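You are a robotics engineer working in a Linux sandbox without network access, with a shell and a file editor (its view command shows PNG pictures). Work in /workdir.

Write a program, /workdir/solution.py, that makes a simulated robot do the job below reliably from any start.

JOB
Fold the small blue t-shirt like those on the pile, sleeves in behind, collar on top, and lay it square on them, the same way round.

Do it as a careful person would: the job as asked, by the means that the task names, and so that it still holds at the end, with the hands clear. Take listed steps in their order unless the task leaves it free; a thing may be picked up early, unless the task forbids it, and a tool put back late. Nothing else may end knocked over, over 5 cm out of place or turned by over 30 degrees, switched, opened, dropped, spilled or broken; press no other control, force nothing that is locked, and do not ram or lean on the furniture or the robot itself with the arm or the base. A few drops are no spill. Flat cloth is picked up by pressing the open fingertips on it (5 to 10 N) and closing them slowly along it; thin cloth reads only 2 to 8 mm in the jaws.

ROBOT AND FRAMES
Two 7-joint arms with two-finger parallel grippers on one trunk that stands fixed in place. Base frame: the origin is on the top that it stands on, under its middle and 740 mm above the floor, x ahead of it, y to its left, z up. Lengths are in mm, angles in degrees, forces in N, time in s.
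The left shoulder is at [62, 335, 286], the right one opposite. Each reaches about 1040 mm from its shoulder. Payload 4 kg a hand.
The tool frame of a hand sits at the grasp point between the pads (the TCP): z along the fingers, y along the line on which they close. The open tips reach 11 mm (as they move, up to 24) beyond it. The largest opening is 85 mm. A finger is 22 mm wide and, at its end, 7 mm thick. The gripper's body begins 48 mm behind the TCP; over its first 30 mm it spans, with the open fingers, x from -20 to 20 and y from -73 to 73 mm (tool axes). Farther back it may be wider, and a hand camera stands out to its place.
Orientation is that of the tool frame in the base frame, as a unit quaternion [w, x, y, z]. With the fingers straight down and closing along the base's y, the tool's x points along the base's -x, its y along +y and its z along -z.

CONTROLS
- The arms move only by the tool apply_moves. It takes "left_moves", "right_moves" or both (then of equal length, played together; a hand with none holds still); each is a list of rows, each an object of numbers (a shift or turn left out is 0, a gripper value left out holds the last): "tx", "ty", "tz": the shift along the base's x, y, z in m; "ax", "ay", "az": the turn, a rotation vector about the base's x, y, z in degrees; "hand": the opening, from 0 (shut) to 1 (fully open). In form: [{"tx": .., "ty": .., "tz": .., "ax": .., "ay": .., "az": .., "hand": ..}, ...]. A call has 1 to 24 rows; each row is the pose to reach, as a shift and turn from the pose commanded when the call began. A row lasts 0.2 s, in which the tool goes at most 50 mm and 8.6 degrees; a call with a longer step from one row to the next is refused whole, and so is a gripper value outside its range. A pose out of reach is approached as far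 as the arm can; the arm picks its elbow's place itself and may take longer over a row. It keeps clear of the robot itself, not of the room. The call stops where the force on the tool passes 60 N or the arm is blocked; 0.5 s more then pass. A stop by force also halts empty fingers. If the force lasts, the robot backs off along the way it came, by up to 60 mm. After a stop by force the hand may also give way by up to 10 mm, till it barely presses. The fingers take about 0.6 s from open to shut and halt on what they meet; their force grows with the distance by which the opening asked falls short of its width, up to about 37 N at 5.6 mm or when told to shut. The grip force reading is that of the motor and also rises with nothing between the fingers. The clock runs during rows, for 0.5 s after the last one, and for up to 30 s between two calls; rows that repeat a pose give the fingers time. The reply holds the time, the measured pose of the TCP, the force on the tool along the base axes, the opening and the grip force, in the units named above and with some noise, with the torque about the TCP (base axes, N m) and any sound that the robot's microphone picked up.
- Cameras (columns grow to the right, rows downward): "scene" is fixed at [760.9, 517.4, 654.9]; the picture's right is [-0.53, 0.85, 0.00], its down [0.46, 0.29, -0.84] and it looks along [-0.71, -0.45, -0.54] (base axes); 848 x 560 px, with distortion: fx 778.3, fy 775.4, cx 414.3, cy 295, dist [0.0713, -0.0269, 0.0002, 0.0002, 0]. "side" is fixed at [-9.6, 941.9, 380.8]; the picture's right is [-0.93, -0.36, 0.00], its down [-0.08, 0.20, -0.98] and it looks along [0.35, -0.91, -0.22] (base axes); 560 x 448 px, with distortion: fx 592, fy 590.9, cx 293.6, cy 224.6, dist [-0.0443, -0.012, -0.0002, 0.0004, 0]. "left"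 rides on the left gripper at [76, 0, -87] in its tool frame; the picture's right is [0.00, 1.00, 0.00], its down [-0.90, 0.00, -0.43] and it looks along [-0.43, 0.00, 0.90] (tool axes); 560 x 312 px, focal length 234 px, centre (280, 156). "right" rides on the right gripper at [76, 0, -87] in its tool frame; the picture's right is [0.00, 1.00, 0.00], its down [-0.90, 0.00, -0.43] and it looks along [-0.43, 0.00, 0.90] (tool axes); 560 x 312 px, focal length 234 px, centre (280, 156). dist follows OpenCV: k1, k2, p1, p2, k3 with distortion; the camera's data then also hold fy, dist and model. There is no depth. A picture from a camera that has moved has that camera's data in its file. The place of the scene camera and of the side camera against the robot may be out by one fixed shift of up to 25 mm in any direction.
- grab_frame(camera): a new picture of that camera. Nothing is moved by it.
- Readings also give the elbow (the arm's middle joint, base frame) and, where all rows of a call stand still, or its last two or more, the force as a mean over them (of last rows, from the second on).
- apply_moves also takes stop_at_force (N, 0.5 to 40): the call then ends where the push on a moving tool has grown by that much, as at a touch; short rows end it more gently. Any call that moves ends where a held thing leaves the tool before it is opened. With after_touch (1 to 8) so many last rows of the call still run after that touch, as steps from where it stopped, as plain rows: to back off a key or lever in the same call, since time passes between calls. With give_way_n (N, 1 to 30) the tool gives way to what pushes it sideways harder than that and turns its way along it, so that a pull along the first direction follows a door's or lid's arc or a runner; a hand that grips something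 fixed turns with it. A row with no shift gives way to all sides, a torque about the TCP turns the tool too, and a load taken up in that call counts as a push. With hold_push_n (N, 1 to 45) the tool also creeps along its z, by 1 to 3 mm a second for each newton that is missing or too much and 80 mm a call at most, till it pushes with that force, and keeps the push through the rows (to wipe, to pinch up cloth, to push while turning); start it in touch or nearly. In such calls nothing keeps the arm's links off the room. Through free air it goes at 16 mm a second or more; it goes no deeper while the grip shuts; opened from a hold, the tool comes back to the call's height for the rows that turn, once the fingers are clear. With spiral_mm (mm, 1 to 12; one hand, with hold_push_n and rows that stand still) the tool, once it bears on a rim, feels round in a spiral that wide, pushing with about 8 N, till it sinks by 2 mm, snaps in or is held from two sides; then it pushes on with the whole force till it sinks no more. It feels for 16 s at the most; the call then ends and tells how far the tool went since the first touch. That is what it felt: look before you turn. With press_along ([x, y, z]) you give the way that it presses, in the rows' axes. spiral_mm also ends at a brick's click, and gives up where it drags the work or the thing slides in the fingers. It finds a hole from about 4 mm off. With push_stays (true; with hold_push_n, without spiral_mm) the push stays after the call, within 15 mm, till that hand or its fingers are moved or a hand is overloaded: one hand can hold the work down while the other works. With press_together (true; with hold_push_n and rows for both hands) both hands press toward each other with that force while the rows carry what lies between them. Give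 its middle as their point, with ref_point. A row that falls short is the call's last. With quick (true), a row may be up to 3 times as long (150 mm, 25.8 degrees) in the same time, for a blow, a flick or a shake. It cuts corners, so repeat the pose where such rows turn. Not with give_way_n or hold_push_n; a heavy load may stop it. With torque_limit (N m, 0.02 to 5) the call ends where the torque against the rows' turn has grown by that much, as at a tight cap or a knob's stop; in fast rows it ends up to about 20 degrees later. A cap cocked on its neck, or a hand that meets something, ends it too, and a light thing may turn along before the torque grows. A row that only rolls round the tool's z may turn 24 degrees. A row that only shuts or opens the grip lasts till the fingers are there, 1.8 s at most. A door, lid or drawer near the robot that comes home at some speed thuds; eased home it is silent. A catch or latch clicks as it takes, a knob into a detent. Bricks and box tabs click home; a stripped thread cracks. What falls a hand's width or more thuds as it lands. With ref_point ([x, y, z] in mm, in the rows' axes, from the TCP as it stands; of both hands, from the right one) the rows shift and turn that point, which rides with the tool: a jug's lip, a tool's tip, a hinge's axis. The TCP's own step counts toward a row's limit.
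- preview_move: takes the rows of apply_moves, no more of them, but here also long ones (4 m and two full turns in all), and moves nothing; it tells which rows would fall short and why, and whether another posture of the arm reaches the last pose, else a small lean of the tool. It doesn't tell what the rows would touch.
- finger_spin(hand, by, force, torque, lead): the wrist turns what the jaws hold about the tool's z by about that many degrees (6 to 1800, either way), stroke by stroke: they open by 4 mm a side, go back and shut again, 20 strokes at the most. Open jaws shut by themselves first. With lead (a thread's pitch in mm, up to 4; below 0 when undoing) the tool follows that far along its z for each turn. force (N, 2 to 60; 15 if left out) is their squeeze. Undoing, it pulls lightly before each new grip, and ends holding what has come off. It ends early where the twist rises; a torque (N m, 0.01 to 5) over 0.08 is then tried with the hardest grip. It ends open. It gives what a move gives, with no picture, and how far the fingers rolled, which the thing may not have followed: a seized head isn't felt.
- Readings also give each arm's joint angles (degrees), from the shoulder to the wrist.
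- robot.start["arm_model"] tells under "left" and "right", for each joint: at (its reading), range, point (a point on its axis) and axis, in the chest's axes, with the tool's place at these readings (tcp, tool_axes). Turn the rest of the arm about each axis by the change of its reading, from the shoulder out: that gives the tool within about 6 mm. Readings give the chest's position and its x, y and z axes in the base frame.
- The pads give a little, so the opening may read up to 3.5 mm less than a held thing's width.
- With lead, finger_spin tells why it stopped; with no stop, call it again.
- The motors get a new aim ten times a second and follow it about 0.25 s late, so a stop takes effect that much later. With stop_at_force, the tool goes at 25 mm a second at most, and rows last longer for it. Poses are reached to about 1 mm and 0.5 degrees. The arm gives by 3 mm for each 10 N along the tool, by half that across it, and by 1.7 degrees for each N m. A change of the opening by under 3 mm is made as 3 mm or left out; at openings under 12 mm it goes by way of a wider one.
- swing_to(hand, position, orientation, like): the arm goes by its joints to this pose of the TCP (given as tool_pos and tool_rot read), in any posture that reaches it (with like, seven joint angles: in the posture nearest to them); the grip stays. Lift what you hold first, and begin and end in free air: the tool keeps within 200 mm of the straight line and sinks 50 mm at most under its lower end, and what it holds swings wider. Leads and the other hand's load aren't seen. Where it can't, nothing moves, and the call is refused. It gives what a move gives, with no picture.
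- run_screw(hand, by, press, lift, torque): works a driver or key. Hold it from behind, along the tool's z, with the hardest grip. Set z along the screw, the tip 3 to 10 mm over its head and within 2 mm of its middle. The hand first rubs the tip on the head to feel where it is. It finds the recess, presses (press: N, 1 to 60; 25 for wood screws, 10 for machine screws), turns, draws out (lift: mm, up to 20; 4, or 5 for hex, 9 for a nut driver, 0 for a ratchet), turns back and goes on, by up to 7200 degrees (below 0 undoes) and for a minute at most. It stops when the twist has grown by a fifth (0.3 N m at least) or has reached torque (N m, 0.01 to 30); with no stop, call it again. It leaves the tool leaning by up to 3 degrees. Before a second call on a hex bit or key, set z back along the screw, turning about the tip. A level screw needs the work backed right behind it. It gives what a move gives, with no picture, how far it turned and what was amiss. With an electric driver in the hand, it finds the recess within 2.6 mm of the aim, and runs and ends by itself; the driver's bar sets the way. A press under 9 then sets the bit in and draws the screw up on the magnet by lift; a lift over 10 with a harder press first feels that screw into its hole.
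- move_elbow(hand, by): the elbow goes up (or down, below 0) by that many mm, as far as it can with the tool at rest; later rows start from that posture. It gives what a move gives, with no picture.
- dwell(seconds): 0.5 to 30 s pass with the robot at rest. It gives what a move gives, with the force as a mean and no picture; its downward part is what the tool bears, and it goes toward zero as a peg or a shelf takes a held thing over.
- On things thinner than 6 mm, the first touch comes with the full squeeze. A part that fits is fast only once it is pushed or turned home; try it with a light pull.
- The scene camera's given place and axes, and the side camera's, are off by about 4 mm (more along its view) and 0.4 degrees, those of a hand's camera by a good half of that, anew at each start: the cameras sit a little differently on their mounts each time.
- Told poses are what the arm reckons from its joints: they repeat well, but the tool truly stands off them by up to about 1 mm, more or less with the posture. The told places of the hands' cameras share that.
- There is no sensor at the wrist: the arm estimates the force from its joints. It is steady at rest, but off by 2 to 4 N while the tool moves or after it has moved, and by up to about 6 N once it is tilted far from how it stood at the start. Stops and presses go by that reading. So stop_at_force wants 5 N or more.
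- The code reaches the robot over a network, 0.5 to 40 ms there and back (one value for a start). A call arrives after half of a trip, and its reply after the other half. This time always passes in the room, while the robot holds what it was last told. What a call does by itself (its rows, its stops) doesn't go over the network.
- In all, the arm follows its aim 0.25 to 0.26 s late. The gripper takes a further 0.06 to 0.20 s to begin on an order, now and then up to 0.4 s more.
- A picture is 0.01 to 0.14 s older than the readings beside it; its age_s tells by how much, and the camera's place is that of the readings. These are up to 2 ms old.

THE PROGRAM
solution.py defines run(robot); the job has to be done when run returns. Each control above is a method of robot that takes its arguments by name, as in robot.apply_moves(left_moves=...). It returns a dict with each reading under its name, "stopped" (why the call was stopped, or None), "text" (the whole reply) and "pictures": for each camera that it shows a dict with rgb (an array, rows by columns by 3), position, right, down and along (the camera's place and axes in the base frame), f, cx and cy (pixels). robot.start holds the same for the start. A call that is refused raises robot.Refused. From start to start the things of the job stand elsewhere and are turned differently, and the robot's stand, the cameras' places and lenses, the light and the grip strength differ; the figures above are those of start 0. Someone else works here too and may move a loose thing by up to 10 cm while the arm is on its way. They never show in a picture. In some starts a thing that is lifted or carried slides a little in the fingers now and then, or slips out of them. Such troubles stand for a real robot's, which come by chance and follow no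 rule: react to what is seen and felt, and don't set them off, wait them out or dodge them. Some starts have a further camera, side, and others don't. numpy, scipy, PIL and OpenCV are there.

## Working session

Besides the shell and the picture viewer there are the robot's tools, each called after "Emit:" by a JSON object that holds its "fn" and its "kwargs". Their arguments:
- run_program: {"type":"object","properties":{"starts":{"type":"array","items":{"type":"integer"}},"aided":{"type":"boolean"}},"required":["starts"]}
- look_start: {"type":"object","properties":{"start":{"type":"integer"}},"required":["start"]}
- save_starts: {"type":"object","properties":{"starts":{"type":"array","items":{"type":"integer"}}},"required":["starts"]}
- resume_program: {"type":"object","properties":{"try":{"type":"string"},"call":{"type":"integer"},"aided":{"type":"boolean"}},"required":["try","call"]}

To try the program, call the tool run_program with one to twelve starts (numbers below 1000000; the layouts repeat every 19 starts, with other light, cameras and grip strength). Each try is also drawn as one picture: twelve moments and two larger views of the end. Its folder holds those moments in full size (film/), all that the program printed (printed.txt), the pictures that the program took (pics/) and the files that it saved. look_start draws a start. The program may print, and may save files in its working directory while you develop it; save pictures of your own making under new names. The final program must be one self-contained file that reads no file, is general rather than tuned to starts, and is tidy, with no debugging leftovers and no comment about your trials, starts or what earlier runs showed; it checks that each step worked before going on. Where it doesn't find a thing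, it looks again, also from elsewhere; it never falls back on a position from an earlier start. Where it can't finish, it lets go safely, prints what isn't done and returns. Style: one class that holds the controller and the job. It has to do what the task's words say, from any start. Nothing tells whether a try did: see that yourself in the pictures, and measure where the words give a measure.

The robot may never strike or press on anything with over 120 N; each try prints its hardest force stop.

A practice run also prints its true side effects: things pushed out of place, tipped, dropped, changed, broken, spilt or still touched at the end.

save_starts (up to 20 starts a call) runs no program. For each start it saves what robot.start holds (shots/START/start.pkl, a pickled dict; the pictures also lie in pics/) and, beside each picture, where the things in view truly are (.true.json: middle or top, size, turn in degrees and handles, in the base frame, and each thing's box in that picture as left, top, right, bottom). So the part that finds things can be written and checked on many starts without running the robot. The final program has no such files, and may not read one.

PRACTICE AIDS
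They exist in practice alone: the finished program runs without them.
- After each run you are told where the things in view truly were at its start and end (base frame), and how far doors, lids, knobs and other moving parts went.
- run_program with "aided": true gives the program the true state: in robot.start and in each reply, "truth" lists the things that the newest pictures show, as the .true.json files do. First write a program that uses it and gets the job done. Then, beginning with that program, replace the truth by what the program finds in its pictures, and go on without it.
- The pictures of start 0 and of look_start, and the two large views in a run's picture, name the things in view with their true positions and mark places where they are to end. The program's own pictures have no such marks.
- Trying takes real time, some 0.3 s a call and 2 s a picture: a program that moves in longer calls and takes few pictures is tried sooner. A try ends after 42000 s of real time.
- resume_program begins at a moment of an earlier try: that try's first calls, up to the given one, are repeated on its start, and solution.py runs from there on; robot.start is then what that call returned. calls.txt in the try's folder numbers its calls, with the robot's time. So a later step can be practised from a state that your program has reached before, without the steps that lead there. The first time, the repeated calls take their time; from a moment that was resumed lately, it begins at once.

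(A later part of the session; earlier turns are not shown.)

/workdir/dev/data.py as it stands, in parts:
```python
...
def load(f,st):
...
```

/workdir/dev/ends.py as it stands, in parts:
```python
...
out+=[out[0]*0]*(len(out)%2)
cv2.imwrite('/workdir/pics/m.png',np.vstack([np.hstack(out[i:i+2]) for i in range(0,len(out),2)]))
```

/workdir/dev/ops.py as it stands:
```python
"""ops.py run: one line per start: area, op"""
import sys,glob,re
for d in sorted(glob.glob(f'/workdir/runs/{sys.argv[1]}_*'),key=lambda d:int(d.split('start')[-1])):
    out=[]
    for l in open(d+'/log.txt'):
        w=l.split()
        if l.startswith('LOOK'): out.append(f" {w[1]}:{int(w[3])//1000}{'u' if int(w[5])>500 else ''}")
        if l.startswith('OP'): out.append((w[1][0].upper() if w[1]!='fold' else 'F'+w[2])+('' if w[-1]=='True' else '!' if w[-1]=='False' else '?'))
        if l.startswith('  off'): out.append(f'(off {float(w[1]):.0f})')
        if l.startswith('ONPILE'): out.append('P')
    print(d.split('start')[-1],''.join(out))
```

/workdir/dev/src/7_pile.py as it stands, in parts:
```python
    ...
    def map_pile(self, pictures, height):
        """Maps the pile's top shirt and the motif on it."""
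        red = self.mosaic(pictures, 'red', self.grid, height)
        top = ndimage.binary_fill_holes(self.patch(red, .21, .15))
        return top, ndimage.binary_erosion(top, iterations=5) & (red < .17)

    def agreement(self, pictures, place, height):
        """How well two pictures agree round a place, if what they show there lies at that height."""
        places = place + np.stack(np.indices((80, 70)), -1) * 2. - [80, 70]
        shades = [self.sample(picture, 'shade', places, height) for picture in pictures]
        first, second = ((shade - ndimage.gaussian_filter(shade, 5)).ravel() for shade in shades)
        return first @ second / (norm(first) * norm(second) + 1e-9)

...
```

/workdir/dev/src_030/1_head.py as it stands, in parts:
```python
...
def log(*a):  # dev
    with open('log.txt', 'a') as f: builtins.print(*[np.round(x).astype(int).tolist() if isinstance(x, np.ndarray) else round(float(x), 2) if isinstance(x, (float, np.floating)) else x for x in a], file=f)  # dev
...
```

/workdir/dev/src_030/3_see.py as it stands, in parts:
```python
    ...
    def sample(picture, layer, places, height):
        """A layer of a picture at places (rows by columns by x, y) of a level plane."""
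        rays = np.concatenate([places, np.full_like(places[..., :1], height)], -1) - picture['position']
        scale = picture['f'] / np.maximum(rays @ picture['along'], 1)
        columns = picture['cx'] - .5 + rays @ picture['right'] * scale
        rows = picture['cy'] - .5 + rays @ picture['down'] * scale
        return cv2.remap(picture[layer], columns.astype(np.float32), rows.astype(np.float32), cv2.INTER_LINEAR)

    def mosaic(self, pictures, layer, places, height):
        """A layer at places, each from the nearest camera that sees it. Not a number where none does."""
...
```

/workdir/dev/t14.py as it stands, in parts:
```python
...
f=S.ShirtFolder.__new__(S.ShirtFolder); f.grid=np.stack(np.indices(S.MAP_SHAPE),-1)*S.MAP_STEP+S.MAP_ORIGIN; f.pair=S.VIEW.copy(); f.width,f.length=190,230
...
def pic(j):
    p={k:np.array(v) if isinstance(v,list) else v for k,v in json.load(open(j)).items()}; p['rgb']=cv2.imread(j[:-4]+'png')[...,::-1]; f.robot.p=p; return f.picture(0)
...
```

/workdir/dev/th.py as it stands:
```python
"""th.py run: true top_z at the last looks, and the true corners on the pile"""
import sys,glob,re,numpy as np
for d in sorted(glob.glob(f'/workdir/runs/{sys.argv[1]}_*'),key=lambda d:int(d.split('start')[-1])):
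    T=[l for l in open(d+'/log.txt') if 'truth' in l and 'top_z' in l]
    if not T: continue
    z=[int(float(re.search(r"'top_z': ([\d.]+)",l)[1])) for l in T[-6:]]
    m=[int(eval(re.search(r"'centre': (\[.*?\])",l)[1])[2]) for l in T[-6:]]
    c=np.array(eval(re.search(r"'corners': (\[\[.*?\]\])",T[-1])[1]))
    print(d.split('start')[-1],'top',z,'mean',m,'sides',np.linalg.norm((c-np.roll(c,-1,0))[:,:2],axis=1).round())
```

Emit:
{"fn": "run_program", "kwargs": {"starts": [38,39,40,41,42,45,47,49,51,52,53,54], "aided": true}}

```text
start 38: the program ran to its end; ended at 478 s after 218 calls; force stops 0; side effects: none; picture: runs/032_start38/film.png
truly, at the start (base frame, mm): small blue t-shirt middle [222.0, 213.0, 26.0], its own corners (two of the hem, then the upper outer ends) [[206.0, 223.0, 1.0], [229.0, 160.0, 1.0], [244.0, 121.0, 5.0], [170.0, 297.0, 1.0]], the middle of its top edge [202.0, 100.0, 1.0], 24% lying open; folded old t-shirt middle [164.0, 520.0, 31.0], turned 91.0 degrees; folded old t-shirt middle [165.0, 528.0, 10.0], turned 89.0 degrees
truly, at the end (base frame, mm): small blue t-shirt middle [175.0, 539.0, 57.0], its own corners (two of the hem, then the upper outer ends) [[104.0, 422.0, 36.0], [144.0, 623.0, 3.0], [108.0, 592.0, 64.0], [147.0, 520.0, 47.0]], the middle of its top edge [60.0, 548.0, 43.0], 30% lying open
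Not done: the shirt lies on the pile, but not neatly.

start 39: the program ran to its end; ended at 716 s after 352 calls; force stops 0; side effects: none; picture: runs/032_start39/film.png
truly, at the start (base frame, mm): small blue t-shirt middle [169.0, 176.0, 26.0], its own corners (two of the hem, then the upper outer ends) [[151.0, 180.0, 1.0], [193.0, 128.0, 1.0], [220.0, 95.0, 5.0], [94.0, 239.0, 1.0]], the middle of its top edge [186.0, 62.0, 1.0], 24% lying open; folded old t-shirt middle [164.0, 520.0, 31.0], turned 91.0 degrees; folded old t-shirt middle [164.0, 528.0, 10.0], turned 89.0 degrees
truly, at the end (base frame, mm): small blue t-shirt middle [252.0, -84.0, 14.0], its own corners (two of the hem, then the upper outer ends) [[223.0, 148.0, 2.0], [198.0, -103.0, 1.0], [269.0, -355.0, 4.0], [304.0, 85.0, 1.0]], the middle of its top edge [305.0, -133.0, 26.0], 44% lying open
Not done: the shirt does not come to lie smooth.

start 40: the program ran to its end; ended at 749 s after 342 calls; force stops 0; side effects: none; picture: runs/032_start40/film.png
truly, at the start (base frame, mm): small blue t-shirt middle [-19.0, -183.0, 26.0], its own corners (two of the hem, then the upper outer ends) [[0.0, -183.0, 1.0], [-53.0, -142.0, 1.0], [-87.0, -117.0, 5.0], [70.0, -226.0, 1.0]], the middle of its top edge [-63.0, -77.0, 1.0], 24% lying open
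truly, at the end (base frame, mm): small blue t-shirt middle [310.0, 39.0, 19.0], its own corners (two of the hem, then the upper outer ends) [[283.0, 75.0, 1.0], [371.0, -3.0, 5.0], [342.0, 74.0, 22.0], [294.0, 70.0, 5.0]], the middle of its top edge [294.0, 179.0, 2.0], 28% lying open
The fold did not come out neatly: beginning again.
Not done: the shirt is not where it was seen.

start 41: the program ran to its end; ended at 349 s after 167 calls; force stops 0; side effects: none; picture: runs/032_start41/film.png
truly, at the start (base frame, mm): small blue t-shirt middle [250.0, 113.0, 26.0], its own corners (two of the hem, then the upper outer ends) [[234.0, 124.0, 1.0], [253.0, 60.0, 1.0], [266.0, 20.0, 5.0], [204.0, 201.0, 1.0]], the middle of its top edge [222.0, 2.0, 1.0], 24% lying open; folded old t-shirt middle [164.0, 520.0, 31.0], turned 91.0 degrees; folded old t-shirt middle [165.0, 528.0, 10.0], turned 89.0 degrees
truly, at the end (base frame, mm): small blue t-shirt middle [272.0, 43.0, 17.0], its own corners (two of the hem, then the upper outer ends) [[173.0, -2.0, 2.0], [331.0, -22.0, 11.0], [307.0, 58.0, 4.0], [227.0, 91.0, 1.0]], the middle of its top edge [302.0, 175.0, 2.0], 29% lying open
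Not done: the shirt is not where it was seen.

start 42: the program ran to its end; ended at 333 s after 157 calls; force stops 0; side effects: none; picture: runs/032_start42/film.png
truly, at the start (base frame, mm): small blue t-shirt middle [261.0, 206.0, 26.0], its own corners (two of the hem, then the upper outer ends) [[242.0, 210.0, 1.0], [283.0, 158.0, 1.0], [310.0, 125.0, 5.0], [185.0, 270.0, 1.0]], the middle of its top edge [277.0, 92.0, 1.0], 23% lying open; folded old t-shirt middle [164.0, 520.0, 31.0], turned 91.0 degrees; folded old t-shirt middle [164.0, 528.0, 10.0], turned 89.0 degrees
truly, at the end (base frame, mm): small blue t-shirt middle [173.0, 526.0, 57.0], its own corners (two of the hem, then the upper outer ends) [[78.0, 448.0, 50.0], [131.0, 617.0, 30.0], [94.0, 564.0, 43.0], [121.0, 511.0, 55.0]], the middle of its top edge [70.0, 520.0, 43.0], 30% lying open
Not done: the shirt lies on the pile, but not neatly.

start 45: the program ran to its end; ended at 480 s after 246 calls; force stops 0; side effects: none; picture: runs/032_start45/film.png
truly, at the start (base frame, mm): small blue t-shirt middle [202.0, 132.0, 26.0], its own corners (two of the hem, then the upper outer ends) [[185.0, 141.0, 1.0], [212.0, 79.0, 1.0], [230.0, 41.0, 5.0], [144.0, 212.0, 1.0]], the middle of its top edge [189.0, 18.0, 1.0], 24% lying open; folded old t-shirt middle [214.0, 520.0, 31.0], turned 91.0 degrees; folded old t-shirt middle [214.0, 528.0, 10.0], turned 89.0 degrees
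truly, at the end (base frame, mm): small blue t-shirt middle [212.0, 528.0, 50.0], its own corners (two of the hem, then the upper outer ends) [[187.0, 451.0, 43.0], [210.0, 617.0, 28.0], [130.0, 576.0, 52.0], [126.0, 527.0, 43.0]], the middle of its top edge [95.0, 500.0, 11.0], 37% lying open
Not done: the shirt lies on the pile, but not neatly.

start 47: the program ran to its end; ended at 804 s after 374 calls; force stops 0; side effects: none; picture: runs/032_start47/film.png
truly, at the start (base frame, mm): small blue t-shirt middle [234.0, 135.0, 26.0], its own corners (two of the hem, then the upper outer ends) [[217.0, 145.0, 1.0], [241.0, 82.0, 1.0], [256.0, 43.0, 5.0], [181.0, 219.0, 1.0]], the middle of its top edge [215.0, 22.0, 1.0], 24% lying open; folded old t-shirt middle [164.0, 520.0, 31.0], turned 91.0 degrees; folded old t-shirt middle [165.0, 528.0, 10.0], turned 89.0 degrees
truly, at the end (base frame, mm): small blue t-shirt middle [178.0, 516.0, 48.0], its own corners (two of the hem, then the upper outer ends) [[97.0, 433.0, 45.0], [131.0, 562.0, 43.0], [177.0, 637.0, 1.0], [171.0, 402.0, 9.0]], the middle of its top edge [111.0, 511.0, 52.0], 34% lying open
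The fold did not come out neatly: beginning again.
Not done: the shirt lies on the pile, but not neatly.

start 49: the program ran to its end; ended at 365 s after 159 calls; force stops 0; side effects: none; picture: runs/032_start49/film.png
truly, at the start (base frame, mm): small blue t-shirt middle [184.0, 102.0, 26.0], its own corners (two of the hem, then the upper outer ends) [[165.0, 103.0, 1.0], [215.0, 58.0, 1.0], [247.0, 31.0, 5.0], [99.0, 152.0, 1.0]], the middle of its top edge [219.0, -7.0, 1.0], 24% lying open; folded old t-shirt middle [164.0, 520.0, 31.0], turned 91.0 degrees; folded old t-shirt middle [165.0, 528.0, 10.0], turned 89.0 degrees
truly, at the end (base frame, mm): small blue t-shirt middle [176.0, 530.0, 56.0], its own corners (two of the hem, then the upper outer ends) [[88.0, 467.0, 50.0], [120.0, 632.0, 12.0], [108.0, 604.0, 47.0], [96.0, 507.0, 45.0]], the middle of its top edge [72.0, 540.0, 43.0], 31% lying open
Not done: the shirt lies on the pile, but not neatly.

start 51: the program ran to its end; ended at 421 s after 185 calls; force stops 0; side effects: none; picture: runs/032_start51/film.png
truly, at the start (base frame, mm): small blue t-shirt middle [167.0, 165.0, 26.0], its own corners (two of the hem, then the upper outer ends) [[148.0, 168.0, 1.0], [193.0, 119.0, 1.0], [222.0, 88.0, 5.0], [87.0, 224.0, 1.0]], the middle of its top edge [190.0, 53.0, 1.0], 24% lying open; folded old t-shirt middle [164.0, 520.0, 31.0], turned 91.0 degrees; folded old t-shirt middle [164.0, 528.0, 10.0], turned 89.0 degrees
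truly, at the end (base frame, mm): small blue t-shirt middle [172.0, 524.0, 51.0], its own corners (two of the hem, then the upper outer ends) [[134.0, 422.0, 21.0], [120.0, 641.0, 5.0], [95.0, 556.0, 43.0], [116.0, 423.0, 47.0]], the middle of its top edge [67.0, 509.0, 48.0], 35% lying open
Not done: the shirt lies on the pile, but not neatly.

start 52: the program ran to its end; ended at 804 s after 386 calls; force stops 0; side effects: none; picture: runs/032_start52/film.png
truly, at the start (base frame, mm): small blue t-shirt middle [144.0, -153.0, 26.0], its own corners (two of the hem, then the upper outer ends) [[159.0, -165.0, 1.0], [142.0, -100.0, 1.0], [130.0, -60.0, 5.0], [188.0, -242.0, 1.0]], the middle of its top edge [174.0, -42.0, 1.0], 24% lying open; folded old t-shirt middle [136.0, -520.0, 31.0], turned -89.0 degrees; folded old t-shirt middle [135.0, -528.0, 10.0], turned -91.0 degrees
truly, at the end (base frame, mm): small blue t-shirt middle [254.0, 83.0, 9.0], its own corners (two of the hem, then the upper outer ends) [[118.0, 178.0, 2.0], [404.0, 115.0, 8.0], [442.0, 87.0, 1.0], [63.0, 131.0, 1.0]], the middle of its top edge [269.0, 195.0, 3.0], 51% lying open
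The fold did not come out neatly: beginning again.
Not done: the shirt does not come to lie smooth.

start 53: the program ran to its end; ended at 53 s after 36 calls; force stops 0; side effects: none; picture: runs/032_start53/film.png
truly, at the start (base frame, mm): small blue t-shirt middle [139.0, 140.0, 26.0], its own corners (two of the hem, then the upper outer ends) [[121.0, 146.0, 1.0], [157.0, 90.0, 1.0], [180.0, 54.0, 5.0], [71.0, 211.0, 1.0]], the middle of its top edge [143.0, 25.0, 1.0], 24% lying open; folded old t-shirt middle [164.0, 520.0, 31.0], turned 91.0 degrees; folded old t-shirt middle [164.0, 528.0, 10.0], turned 89.0 degrees
truly, at the end (base frame, mm): small blue t-shirt middle [139.0, 140.0, 26.0], its own corners (two of the hem, then the upper outer ends) [[121.0, 146.0, 1.0], [157.0, 90.0, 1.0], [180.0, 54.0, 5.0], [71.0, 211.0, 1.0]], the middle of its top edge [143.0, 25.0, 1.0], 24% lying open
Not done: the pile is not to be seen.

start 54: the program ran to its end; ended at 330 s after 158 calls; force stops 0; side effects: none; picture: runs/032_start54/film.png
truly, at the start (base frame, mm): small blue t-shirt middle [300.0, 199.0, 26.0], its own corners (two of the hem, then the upper outer ends) [[283.0, 206.0, 1.0], [313.0, 147.0, 1.0], [332.0, 109.0, 5.0], [239.0, 276.0, 1.0]], the middle of its top edge [293.0, 84.0, 1.0], 24% lying open; folded old t-shirt middle [214.0, 520.0, 31.0], turned 91.0 degrees; folded old t-shirt middle [215.0, 528.0, 10.0], turned 89.0 degrees
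truly, at the end (base frame, mm): small blue t-shirt middle [229.0, 528.0, 54.0], its own corners (two of the hem, then the upper outer ends) [[175.0, 442.0, 47.0], [178.0, 634.0, 16.0], [158.0, 573.0, 43.0], [156.0, 519.0, 49.0]], the middle of its top edge [143.0, 511.0, 43.0], 32% lying open
Not done: the shirt lies on the pile, but not neatly.
```

```bash
cd /workdir/dev; python3 ops.py 032; python3 th.py 032; cd ..; for f in runs/032*/log.txt; do echo $f $(grep variant $f); grep -E "^(ONPILE|  off|BACK|Trace)" $f | sed 's/, /,/g' | cut -c1-50; done; grep -v "^   " runs/032_start53/log.txt | grep -v rows; cat > dev/lastn.py <<'E'
"""lastn.py run n starts: the last n looks of each start"""
import sys,glob,cv2,numpy as np
def crop(f,h,w,s=1):
    im=cv2.imread(f); b=(im[...,0].astype(int)-im[...,2]>60); ys,xs=np.nonzero(b)
    if not len(ys): return np.zeros((int(2*h*s),int(2*w*s),3),np.uint8)
    y,x=int(np.median(ys)),int(np.median(xs)); im=cv2.copyMakeBorder(im,200,200,200,200,0)
    return cv2.resize(im[y+200-h:y+200+h,x+200-w:x+200+w],(int(2*w*s),int(2*h*s)),interpolation=cv2.INTER_AREA)
out=[]; n=int(sys.argv[2])
for s in sys.argv[3].split(','):
    L=sorted(glob.glob(f'/workdir/runs/{sys.argv[1]}_start{s}/look*.jpg')); im=np.hstack([crop(l,140,160,.7) for l in L[-n:]]); cv2.putText(im,s,(5,20),0,.7,(0,0,255),2); out.append(im)
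cv2.imwrite('/workdir/pics/m.png',np.vstack(out))
E
python3 dev/lastn.py 032 6 38,42,45,51,54,41,47
```

```text
38  1:35T 2:73E! 3:74T 4:44T 5:62E 6:79H 7:113uS 8:138uH 9:131uF0 10:102uF1 11:69uF2 12:43uP 13:43uP
39  1:36T 2:63E 3:71E 4:82H 5:74T 6:50T 7:65E 8:83uT 9:67uE 10:82uT 11:68E 12:59T 13:73E 14:96E 15:103S 16:102H 17:124S 18:108uE 19:121uS 20:112uT 21:65u
40  1:36T 2:61uE 3:110H 4:110uS 5:135uF0 6:75uF1 7:56uF2 8:41uF3? 9:41uF3? 10:42uF3? 11:42uF3? 12:41u 13:42uT 14:54T 15:58E 16:98H 17:118uS 18:137uH 19:136uF0 20:73uF1 21:57uF2 22:41u
41  1:36T 2:51E 3:117H 4:115uS 5:128uH 6:128uS 7:128uH 8:130uF0 9:68uF1 10:58uF2 11:43u
42  1:35T 2:49E 3:95H 4:105H 5:118uS 6:133uF0 7:98uF1 8:69uF2 9:42uP 10:43uP
45  1:36T 2:62T 3:52E 4:105E 5:91uE 6:118uS 7:131uH 8:145uF0? 9:144uF0 10:110uF1 11:78uF2 12:59uF3 13:49uP 14:49uP
47  1:36T 2:54E 3:67T 4:45E 5:112uS 6:122uH 7:135uF0 8:74uF1 9:58uF2 10:40uF3? 11:41uF3? 12:41uF3? 13:41uF3? 14:40u 15:41uT 16:66uE 17:101S 18:113uE 19:127uS! 20:128uH 21:134uF0 22:71uF1 23:54uF2 24:38uF3 25:46uP 26:46uP
49  1:35T 2:51E 3:65T 4:52E 5:120uS 6:137uF0 7:99uF1 8:71uF2 9:43uP 10:43uP
51  1:36T 2:52E 3:104E 4:125S 5:106uE 6:128uS 7:136uF0 8:103uF1 9:79uF2 10:58uF3 11:50uP 12:50uP
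52  1:36T 2:55uT 3:63E 4:96E 5:109H 6:98uE 7:112uE 8:113uT 9:57uE 10:73E 11:133H 12:102uE 13:111uH 14:137uF0 15:72uF1 16:55uF2 17:39uF3? 18:39uF3? 19:39uF3? 20:39uF3? 21:39u 22:40uT 23:53E 24:117uH 25:139uF0 26:75u
53 
54  1:37T 2:51T 3:57E 4:119uS 5:136uF0 6:101uF1 7:80uF2 8:58uF3 9:44uP 10:44uP
38 top [27, 23, 21, 35, 88, 83] mean [5, -3, 6, 11, 59, 57] sides [207. 174. 164. 211.]
39 top [42, 35, 34, 35, 42, 49] mean [9, 7, 6, 3, 7, 14] sides [451.  43. 433. 161.]
40 top [28, 29, 28, 28, 40, 61] mean [5, 5, 5, 10, 12, 19] sides [148. 232. 166. 223.]
41 top [24, 27, 23, 34, 36, 49] mean [-3, 5, 5, 11, 13, 17] sides [169. 239. 147. 220.]
42 top [34, 27, 32, 36, 88, 83] mean [2, 5, 9, 12, 59, 57] sides [241. 192. 161. 177.]
45 top [20, 20, 30, 48, 81, 79] mean [3, 5, 8, 12, 51, 50] sides [245. 213. 186. 222.]
47 top [31, 40, 38, 62, 87, 83] mean [1, 5, 13, 19, 48, 48] sides [252. 193. 173. 182.]
49 top [35, 29, 25, 25, 87, 85] mean [6, 5, 6, 8, 57, 56] sides [219. 190. 168. 199.]
51 top [24, 22, 38, 47, 77, 77] mean [2, 3, 10, 12, 52, 51] sides [261. 175. 192. 200.]
52 top [45, 45, 48, 32, 29, 34] mean [16, 16, 14, 7, 5, 9] sides [406. 145. 322. 143.]
54 top [31, 28, 31, 55, 82, 82] mean [5, 7, 8, 12, 55, 54] sides [231. 185. 186. 195.]
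runs/032_start38/log.txt RESULT variant 1
ONPILE [11,3] -3.48 size [43,-10] [-6,-4,-3,-3,-2,
ONPILE [10,1] -3.15 size [41,-7] [-7,-2,0,-1,-1,-1
runs/032_start39/log.txt RESULT variant 2
runs/032_start40/log.txt RESULT variant 4
BACK [44,-523] [33,-519]
runs/032_start41/log.txt RESULT variant 4
runs/032_start42/log.txt RESULT variant 1
ONPILE [-4,1] 2.0 size [54,-8] [-11,-8,-9,-8,-5,-4
ONPILE [-3,-2] 1.48 size [55,-5] [-12,-8,-7,-4,-4,
runs/032_start45/log.txt RESULT variant 2
ONPILE [11,6] 2.42 size [47,6] [-6,-3,-1,1,2,3,4,6
ONPILE [10,5] 3.07 size [46,8] [-6,-2,-1,2,3,6,6,7
runs/032_start47/log.txt RESULT variant 4
ONPILE [-5,-1] 1.92 size [71,-11] [-11,-9,-5,-4,-3
ONPILE [-10,-2] 3.77 size [74,-5] [-15,-11,-8,-4,-
runs/032_start49/log.txt RESULT variant 1
ONPILE [13,-4] -3.82 size [46,-7] [-6,-1,0,0,-1,-3
ONPILE [13,-5] -3.49 size [46,-4] [-4,1,1,0,-1,-1,
runs/032_start51/log.txt RESULT variant 2
ONPILE [20,3] -3.99 size [87,1] [-9,-4,-2,-1,0,0,-
ONPILE [19,2] -4.11 size [88,2] [-9,-3,-2,-1,0,0,1
runs/032_start52/log.txt RESULT variant 4
runs/032_start53/log.txt RESULT variant 1
runs/032_start54/log.txt RESULT variant 2
ONPILE [17,-7] -5.15 size [60,-8] [-2,1,0,-1,-2,-2
ONPILE [17,-7] -5.4 size [61,-7] [-1,1,0,1,1,-2,-3
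RESULT variant 1
```

View /workdir/pics/m.png

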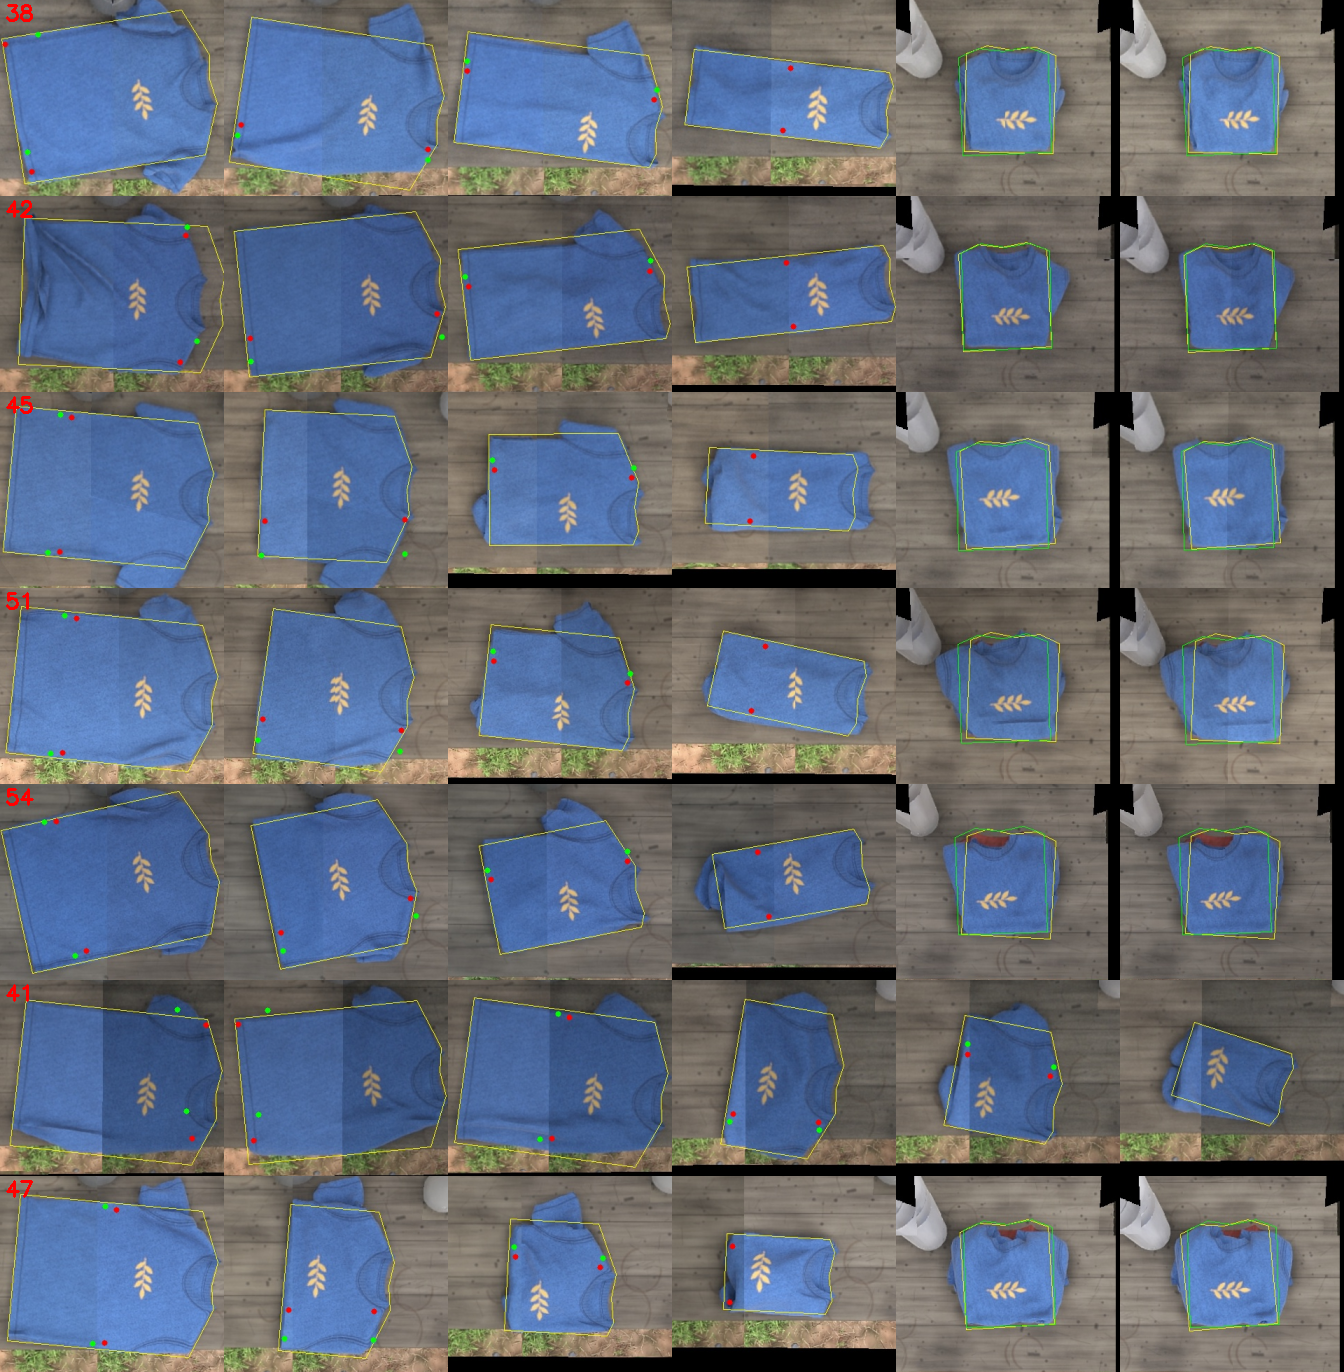

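```bash
cd /workdir/dev; cat > t16.py <<'E'
from t14 import *
J=sorted(glob.glob('/workdir/runs/032_start53/pics/*t.json')); print([j[-14:-5] for j in J])
ims=[cv2.imread(j[:-4]+'png') for j in J[2:8]]; cv2.imwrite('/workdir/pics/m.png',np.vstack([np.hstack(ims[i:i+2]) for i in (0,2,4)]))
ps=[pic(j) for j in J[4:6]]; c=(ps[0]['position']+ps[1]['position'])[:2]/2-[48,0]; print(c)
print([(h,round(float(f.agreement(ps,c,h)),2)) for h in range(0,150,6)])
top,motif=f.map_pile(ps,30); red=f.mosaic(ps,'red',f.grid,30); print(top.sum(),motif.sum(),np.percentile(red[top],[.2,1,2,5,50,90]), [f.map_pile([p],0)[1].sum() for p in ps])
E
python3 t16.py
```

```text
['/000_left', '000_right', '/002_left', '003_right', '/011_left', '012_right', '/015_left', '/018_left', '/022_left', '023_right', '/026_left', '/029_left', '/034_left', '035_right', '/037_left', '/039_left']
[247.9    0.95]
[(0, -0.0), (6, 0.0), (12, 0.0), (18, 0.0), (24, 0.0), (30, -0.0), (36, -0.0), (42, 0.0), (48, -0.0), (54, 0.01), (60, 0.0), (66, -0.01), (72, 0.02), (78, 0.01), (84, 0.0), (90, 0.0), (96, 0.0), (102, 0.0), (108, 0.0), (114, 0.0), (120, 0.0), (126, 0.0), (132, 0.0), (138, 0.0), (144, 0.0)]
7773 6 [0.15220821 0.1607061  0.16944274 0.18633285 0.22157931 0.23776733] [np.int64(7), np.int64(0)]
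```

View /workdir/pics/m.png

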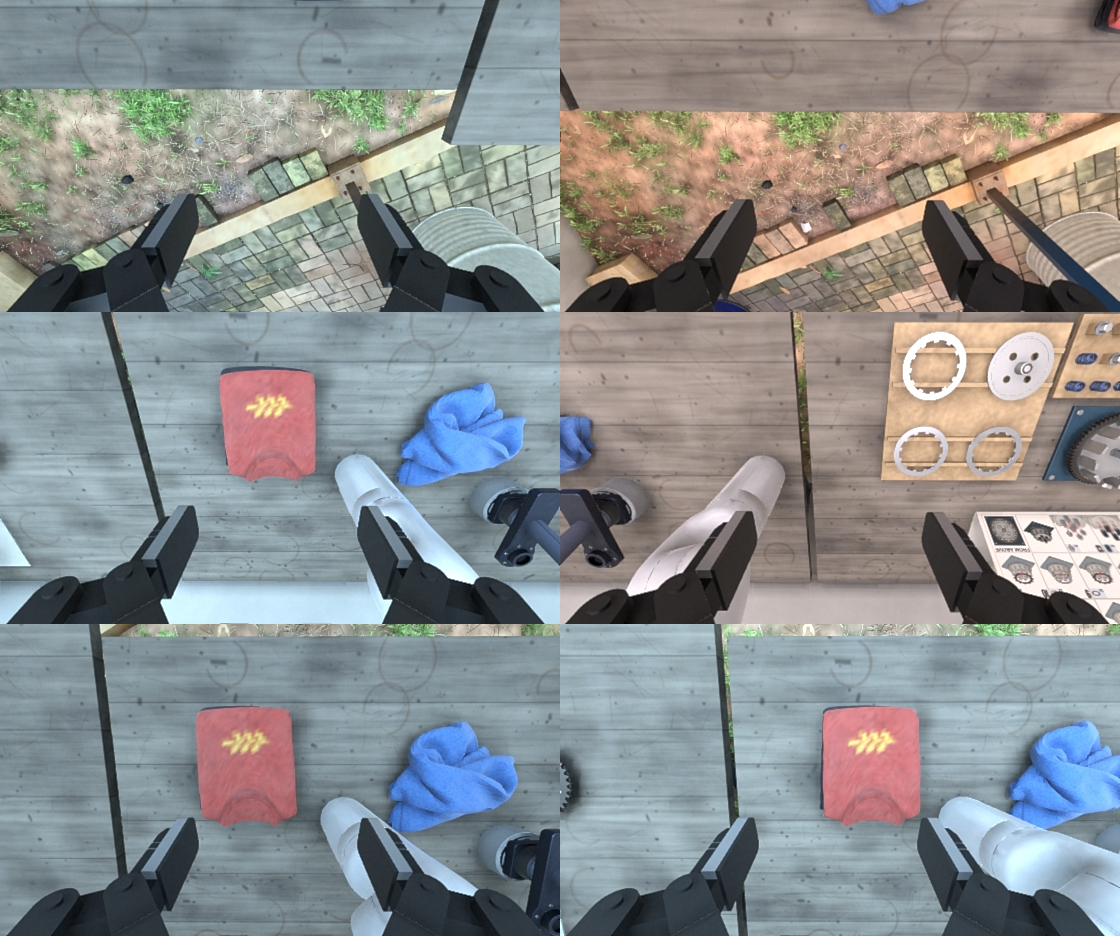

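```bash
cd /workdir/dev; cat > t17.py <<'E'
from t14 import *
def rgb(j): return cv2.GaussianBlur(cv2.imread(j[:-4]+'png')[...,::-1].astype(np.float32),(0,0),.8)
for d in sorted(glob.glob('/workdir/runs/03[02]_*')):
    J=sorted(glob.glob(d+'/pics/*t.json')); out=''
    P=[l for l in open(d+'/log.txt') if l.startswith('PILE')]; c=np.array(eval(P[0][5:P[0].index(']')+1])) if P else np.array([164,520])
    for h in ('left','right'):
        pos={j:json.load(open(j))['position'] for j in J if h in j}
        s=[j for j,p in pos.items() if abs(abs(p[1])-500)<8 and abs(p[2]-471)<8][0]; im=rgb(s)
        cast=np.median((im/(im.mean(2,keepdims=True)+1))[:190],axis=(0,1)); out+=f' | {h[0]} cast {cast.round(2)} lum {np.median(im[:190]):.0f}'
        if (c[1]>0)==(h=='left'):
            p=pic(s); r,g,b=cv2.split(im/cast); p['x']=(r-g)/(r+g+30); v=f.sample(p,'x',c+np.stack(np.indices((90,80)),-1)*2.-[90,80],35); out+=f' red {np.percentile(v,[1,10,50]).round(2)}'
        V=[j for j,p in pos.items() if abs(abs(p[1])-130)<8 and abs(p[2]-438)<8]
        if V:
            r,g,b=cv2.split(rgb(V[min(4,len(V)-1)])/cast); x=(b-r)/(b+r+30); m=ndimage.binary_erosion(x>.15,iterations=2); lab,_=ndimage.label(m); m=lab==np.argmax(np.bincount(lab[m])); rest=~ndimage.binary_dilation(m,iterations=6); rest[190:]=0; rest[:,:80]=0; rest[:,480:]=0
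            out+=f' blue {np.percentile(x[m],[2,50]).round(2)} rest {np.percentile(x[rest],[50,99.5]).round(2)}'
    print(d[-2:],out.replace('0.','.'))
E
python3 t17.py
```

```text
19  | l cast [1.06 1.   .9 ] lum 107 red [.09 .23 .27] blue [.32 .38] rest [-.    .05] | r cast [1.07 1.01 .9 ] lum 122 blue [.33 .39] rest [-.    .02]
21  | l cast [1.08 1.   .89] lum 111 blue [.34 .39] rest [-.    .01] | r cast [1.09 1.   .87] lum 95 red [.11 .23 .27] blue [.34 .39] rest [-.    .01]
24  | l cast [1.03 .99 .95] lum 127 blue [.31 .37] rest [.   .01] | r cast [1.05 .99 .94] lum 146 red [.07 .22 .27] blue [.32 .37] rest [-.    .01]
25  | l cast [1.07 .99 .93] lum 153 red [.04 .23 .27] blue [.28 .36] rest [-.    .03] | r cast [1.06 .98 .94] lum 140 blue [.31 .37] rest [.   .01]
27  | l cast [1.09 .99 .89] lum 113 red [.1  .23 .27] blue [.33 .39] rest [-.    .03] | r cast [1.08 1.   .9 ] lum 121 blue [.29 .38] rest [-.    .01]
29  | l cast [1.09 .99 .89] lum 114 red [.1  .23 .27] blue [.33 .39] rest [-.    .04] | r cast [1.11 1.   .87] lum 104 blue [.33 .39] rest [-.    .01]
31  | l cast [1.07 .99 .91] lum 108 red [.1  .23 .27] blue [.32 .38] rest [-.    .04] | r cast [1.07 .99 .92] lum 125 blue [.32 .39] rest [-.    .01]
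32  | l cast [1.1  1.01 .87] lum 129 red [.09 .23 .27] blue [.32 .38] rest [-.    .04] | r cast [1.08 1.02 .87] lum 121 blue [.33 .39] rest [-.    .02]
34  | l cast [1.06 .97 .94] lum 105 red [.11 .24 .28] blue [.34 .39] rest [-.    .03] | r cast [1.04 .98 .95] lum 104 blue [.34 .39] rest [-.    .01]
35  | l cast [1.07 .99 .91] lum 167 red [-.01  .21  .26] blue [.32 .38] rest [-.    .04] | r cast [1.09 1.   .89] lum 136 blue [.33 .38] rest [.   .02]
36  | l cast [1.12 .98 .87] lum 98 red [.11 .23 .28] blue [.32 .39] rest [-.    .02] | r cast [1.07 .99 .91] lum 94 blue [.32 .39] rest [-.    .01]
37  | l cast [1.08 .99 .9 ] lum 122 red [.09 .23 .27] blue [.32 .38] rest [-.    .03] | r cast [1.11 .98 .88] lum 136 blue [.31 .39] rest [-.    .01]
38  | l cast [1.07 1.   .9 ] lum 113 red [.1  .23 .27] blue [.33 .39] rest [-.    .03] | r cast [1.05 1.   .93] lum 118 blue [.31 .38] rest [-.    .01]
39  | l cast [1.08 .99 .91] lum 114 red [.09 .23 .27] blue [.31 .38] rest [-.    .02] | r cast [1.09 .99 .9 ] lum 135 blue [.31 .39] rest [.   .01]
40  | l cast [1.04 1.01 .93] lum 112 blue [.34 .39] rest [-.    .01] | r cast [1.05 1.   .92] lum 122 red [.11 .22 .27] blue [.33 .39] rest [-.    .01]
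41  | l cast [1.04 .99 .92] lum 83 red [.11 .24 .28] blue [.34 .39] rest [-.    .05] | r cast [1.08 .99 .9 ] lum 91 blue [.34 .39] rest [-.    .01]
42  | l cast [1.06 .98 .92] lum 90 red [.11 .24 .28] blue [.33 .39] rest [-.    .05] | r cast [1.07 1.   .9 ] lum 91 blue [.34 .39] rest [-.    .01]
45  | l cast [1.06 .99 .91] lum 110 red [.1  .23 .27] blue [.32 .39] rest [.   .03] | r cast [1.1  1.   .88] lum 113 blue [.33 .39] rest [.   .01]
47  | l cast [1.06 .99 .92] lum 128 red [.09 .23 .27] blue [.32 .39] rest [-.    .05] | r cast [1.07 1.   .9 ] lum 118 blue [.32 .39] rest [-.    .01]
49  | l cast [1.08 .99 .91] lum 127 red [.09 .23 .27] blue [.33 .39] rest [-.    .04] | r cast [1.05 .99 .93] lum 125 blue [.34 .39] rest [-.    .01]
51  | l cast [1.09 .99 .89] lum 117 red [.1  .23 .27] blue [.32 .39] rest [-.    .04] | r cast [1.09 1.   .89] lum 112 blue [.31 .39] rest [-.    .01]
52  | l cast [1.09 1.   .89] lum 123 blue [.34 .39] rest [-.    .01] | r cast [1.04 1.02 .91] lum 126 red [.1  .23 .27] blue [.35 .39] rest [-.    .01]
53  | l cast [.9  1.02 1.07] lum 158 red [.09 .23 .27] | r cast [1.08 .98 .93] lum 150
54  | l cast [1.05 .99 .93] lum 107 red [.11 .24 .28] blue [.35 .39] rest [.   .05] | r cast [1.03 1.   .95] lum 109 blue [.34 .39] rest [.   .01]
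```

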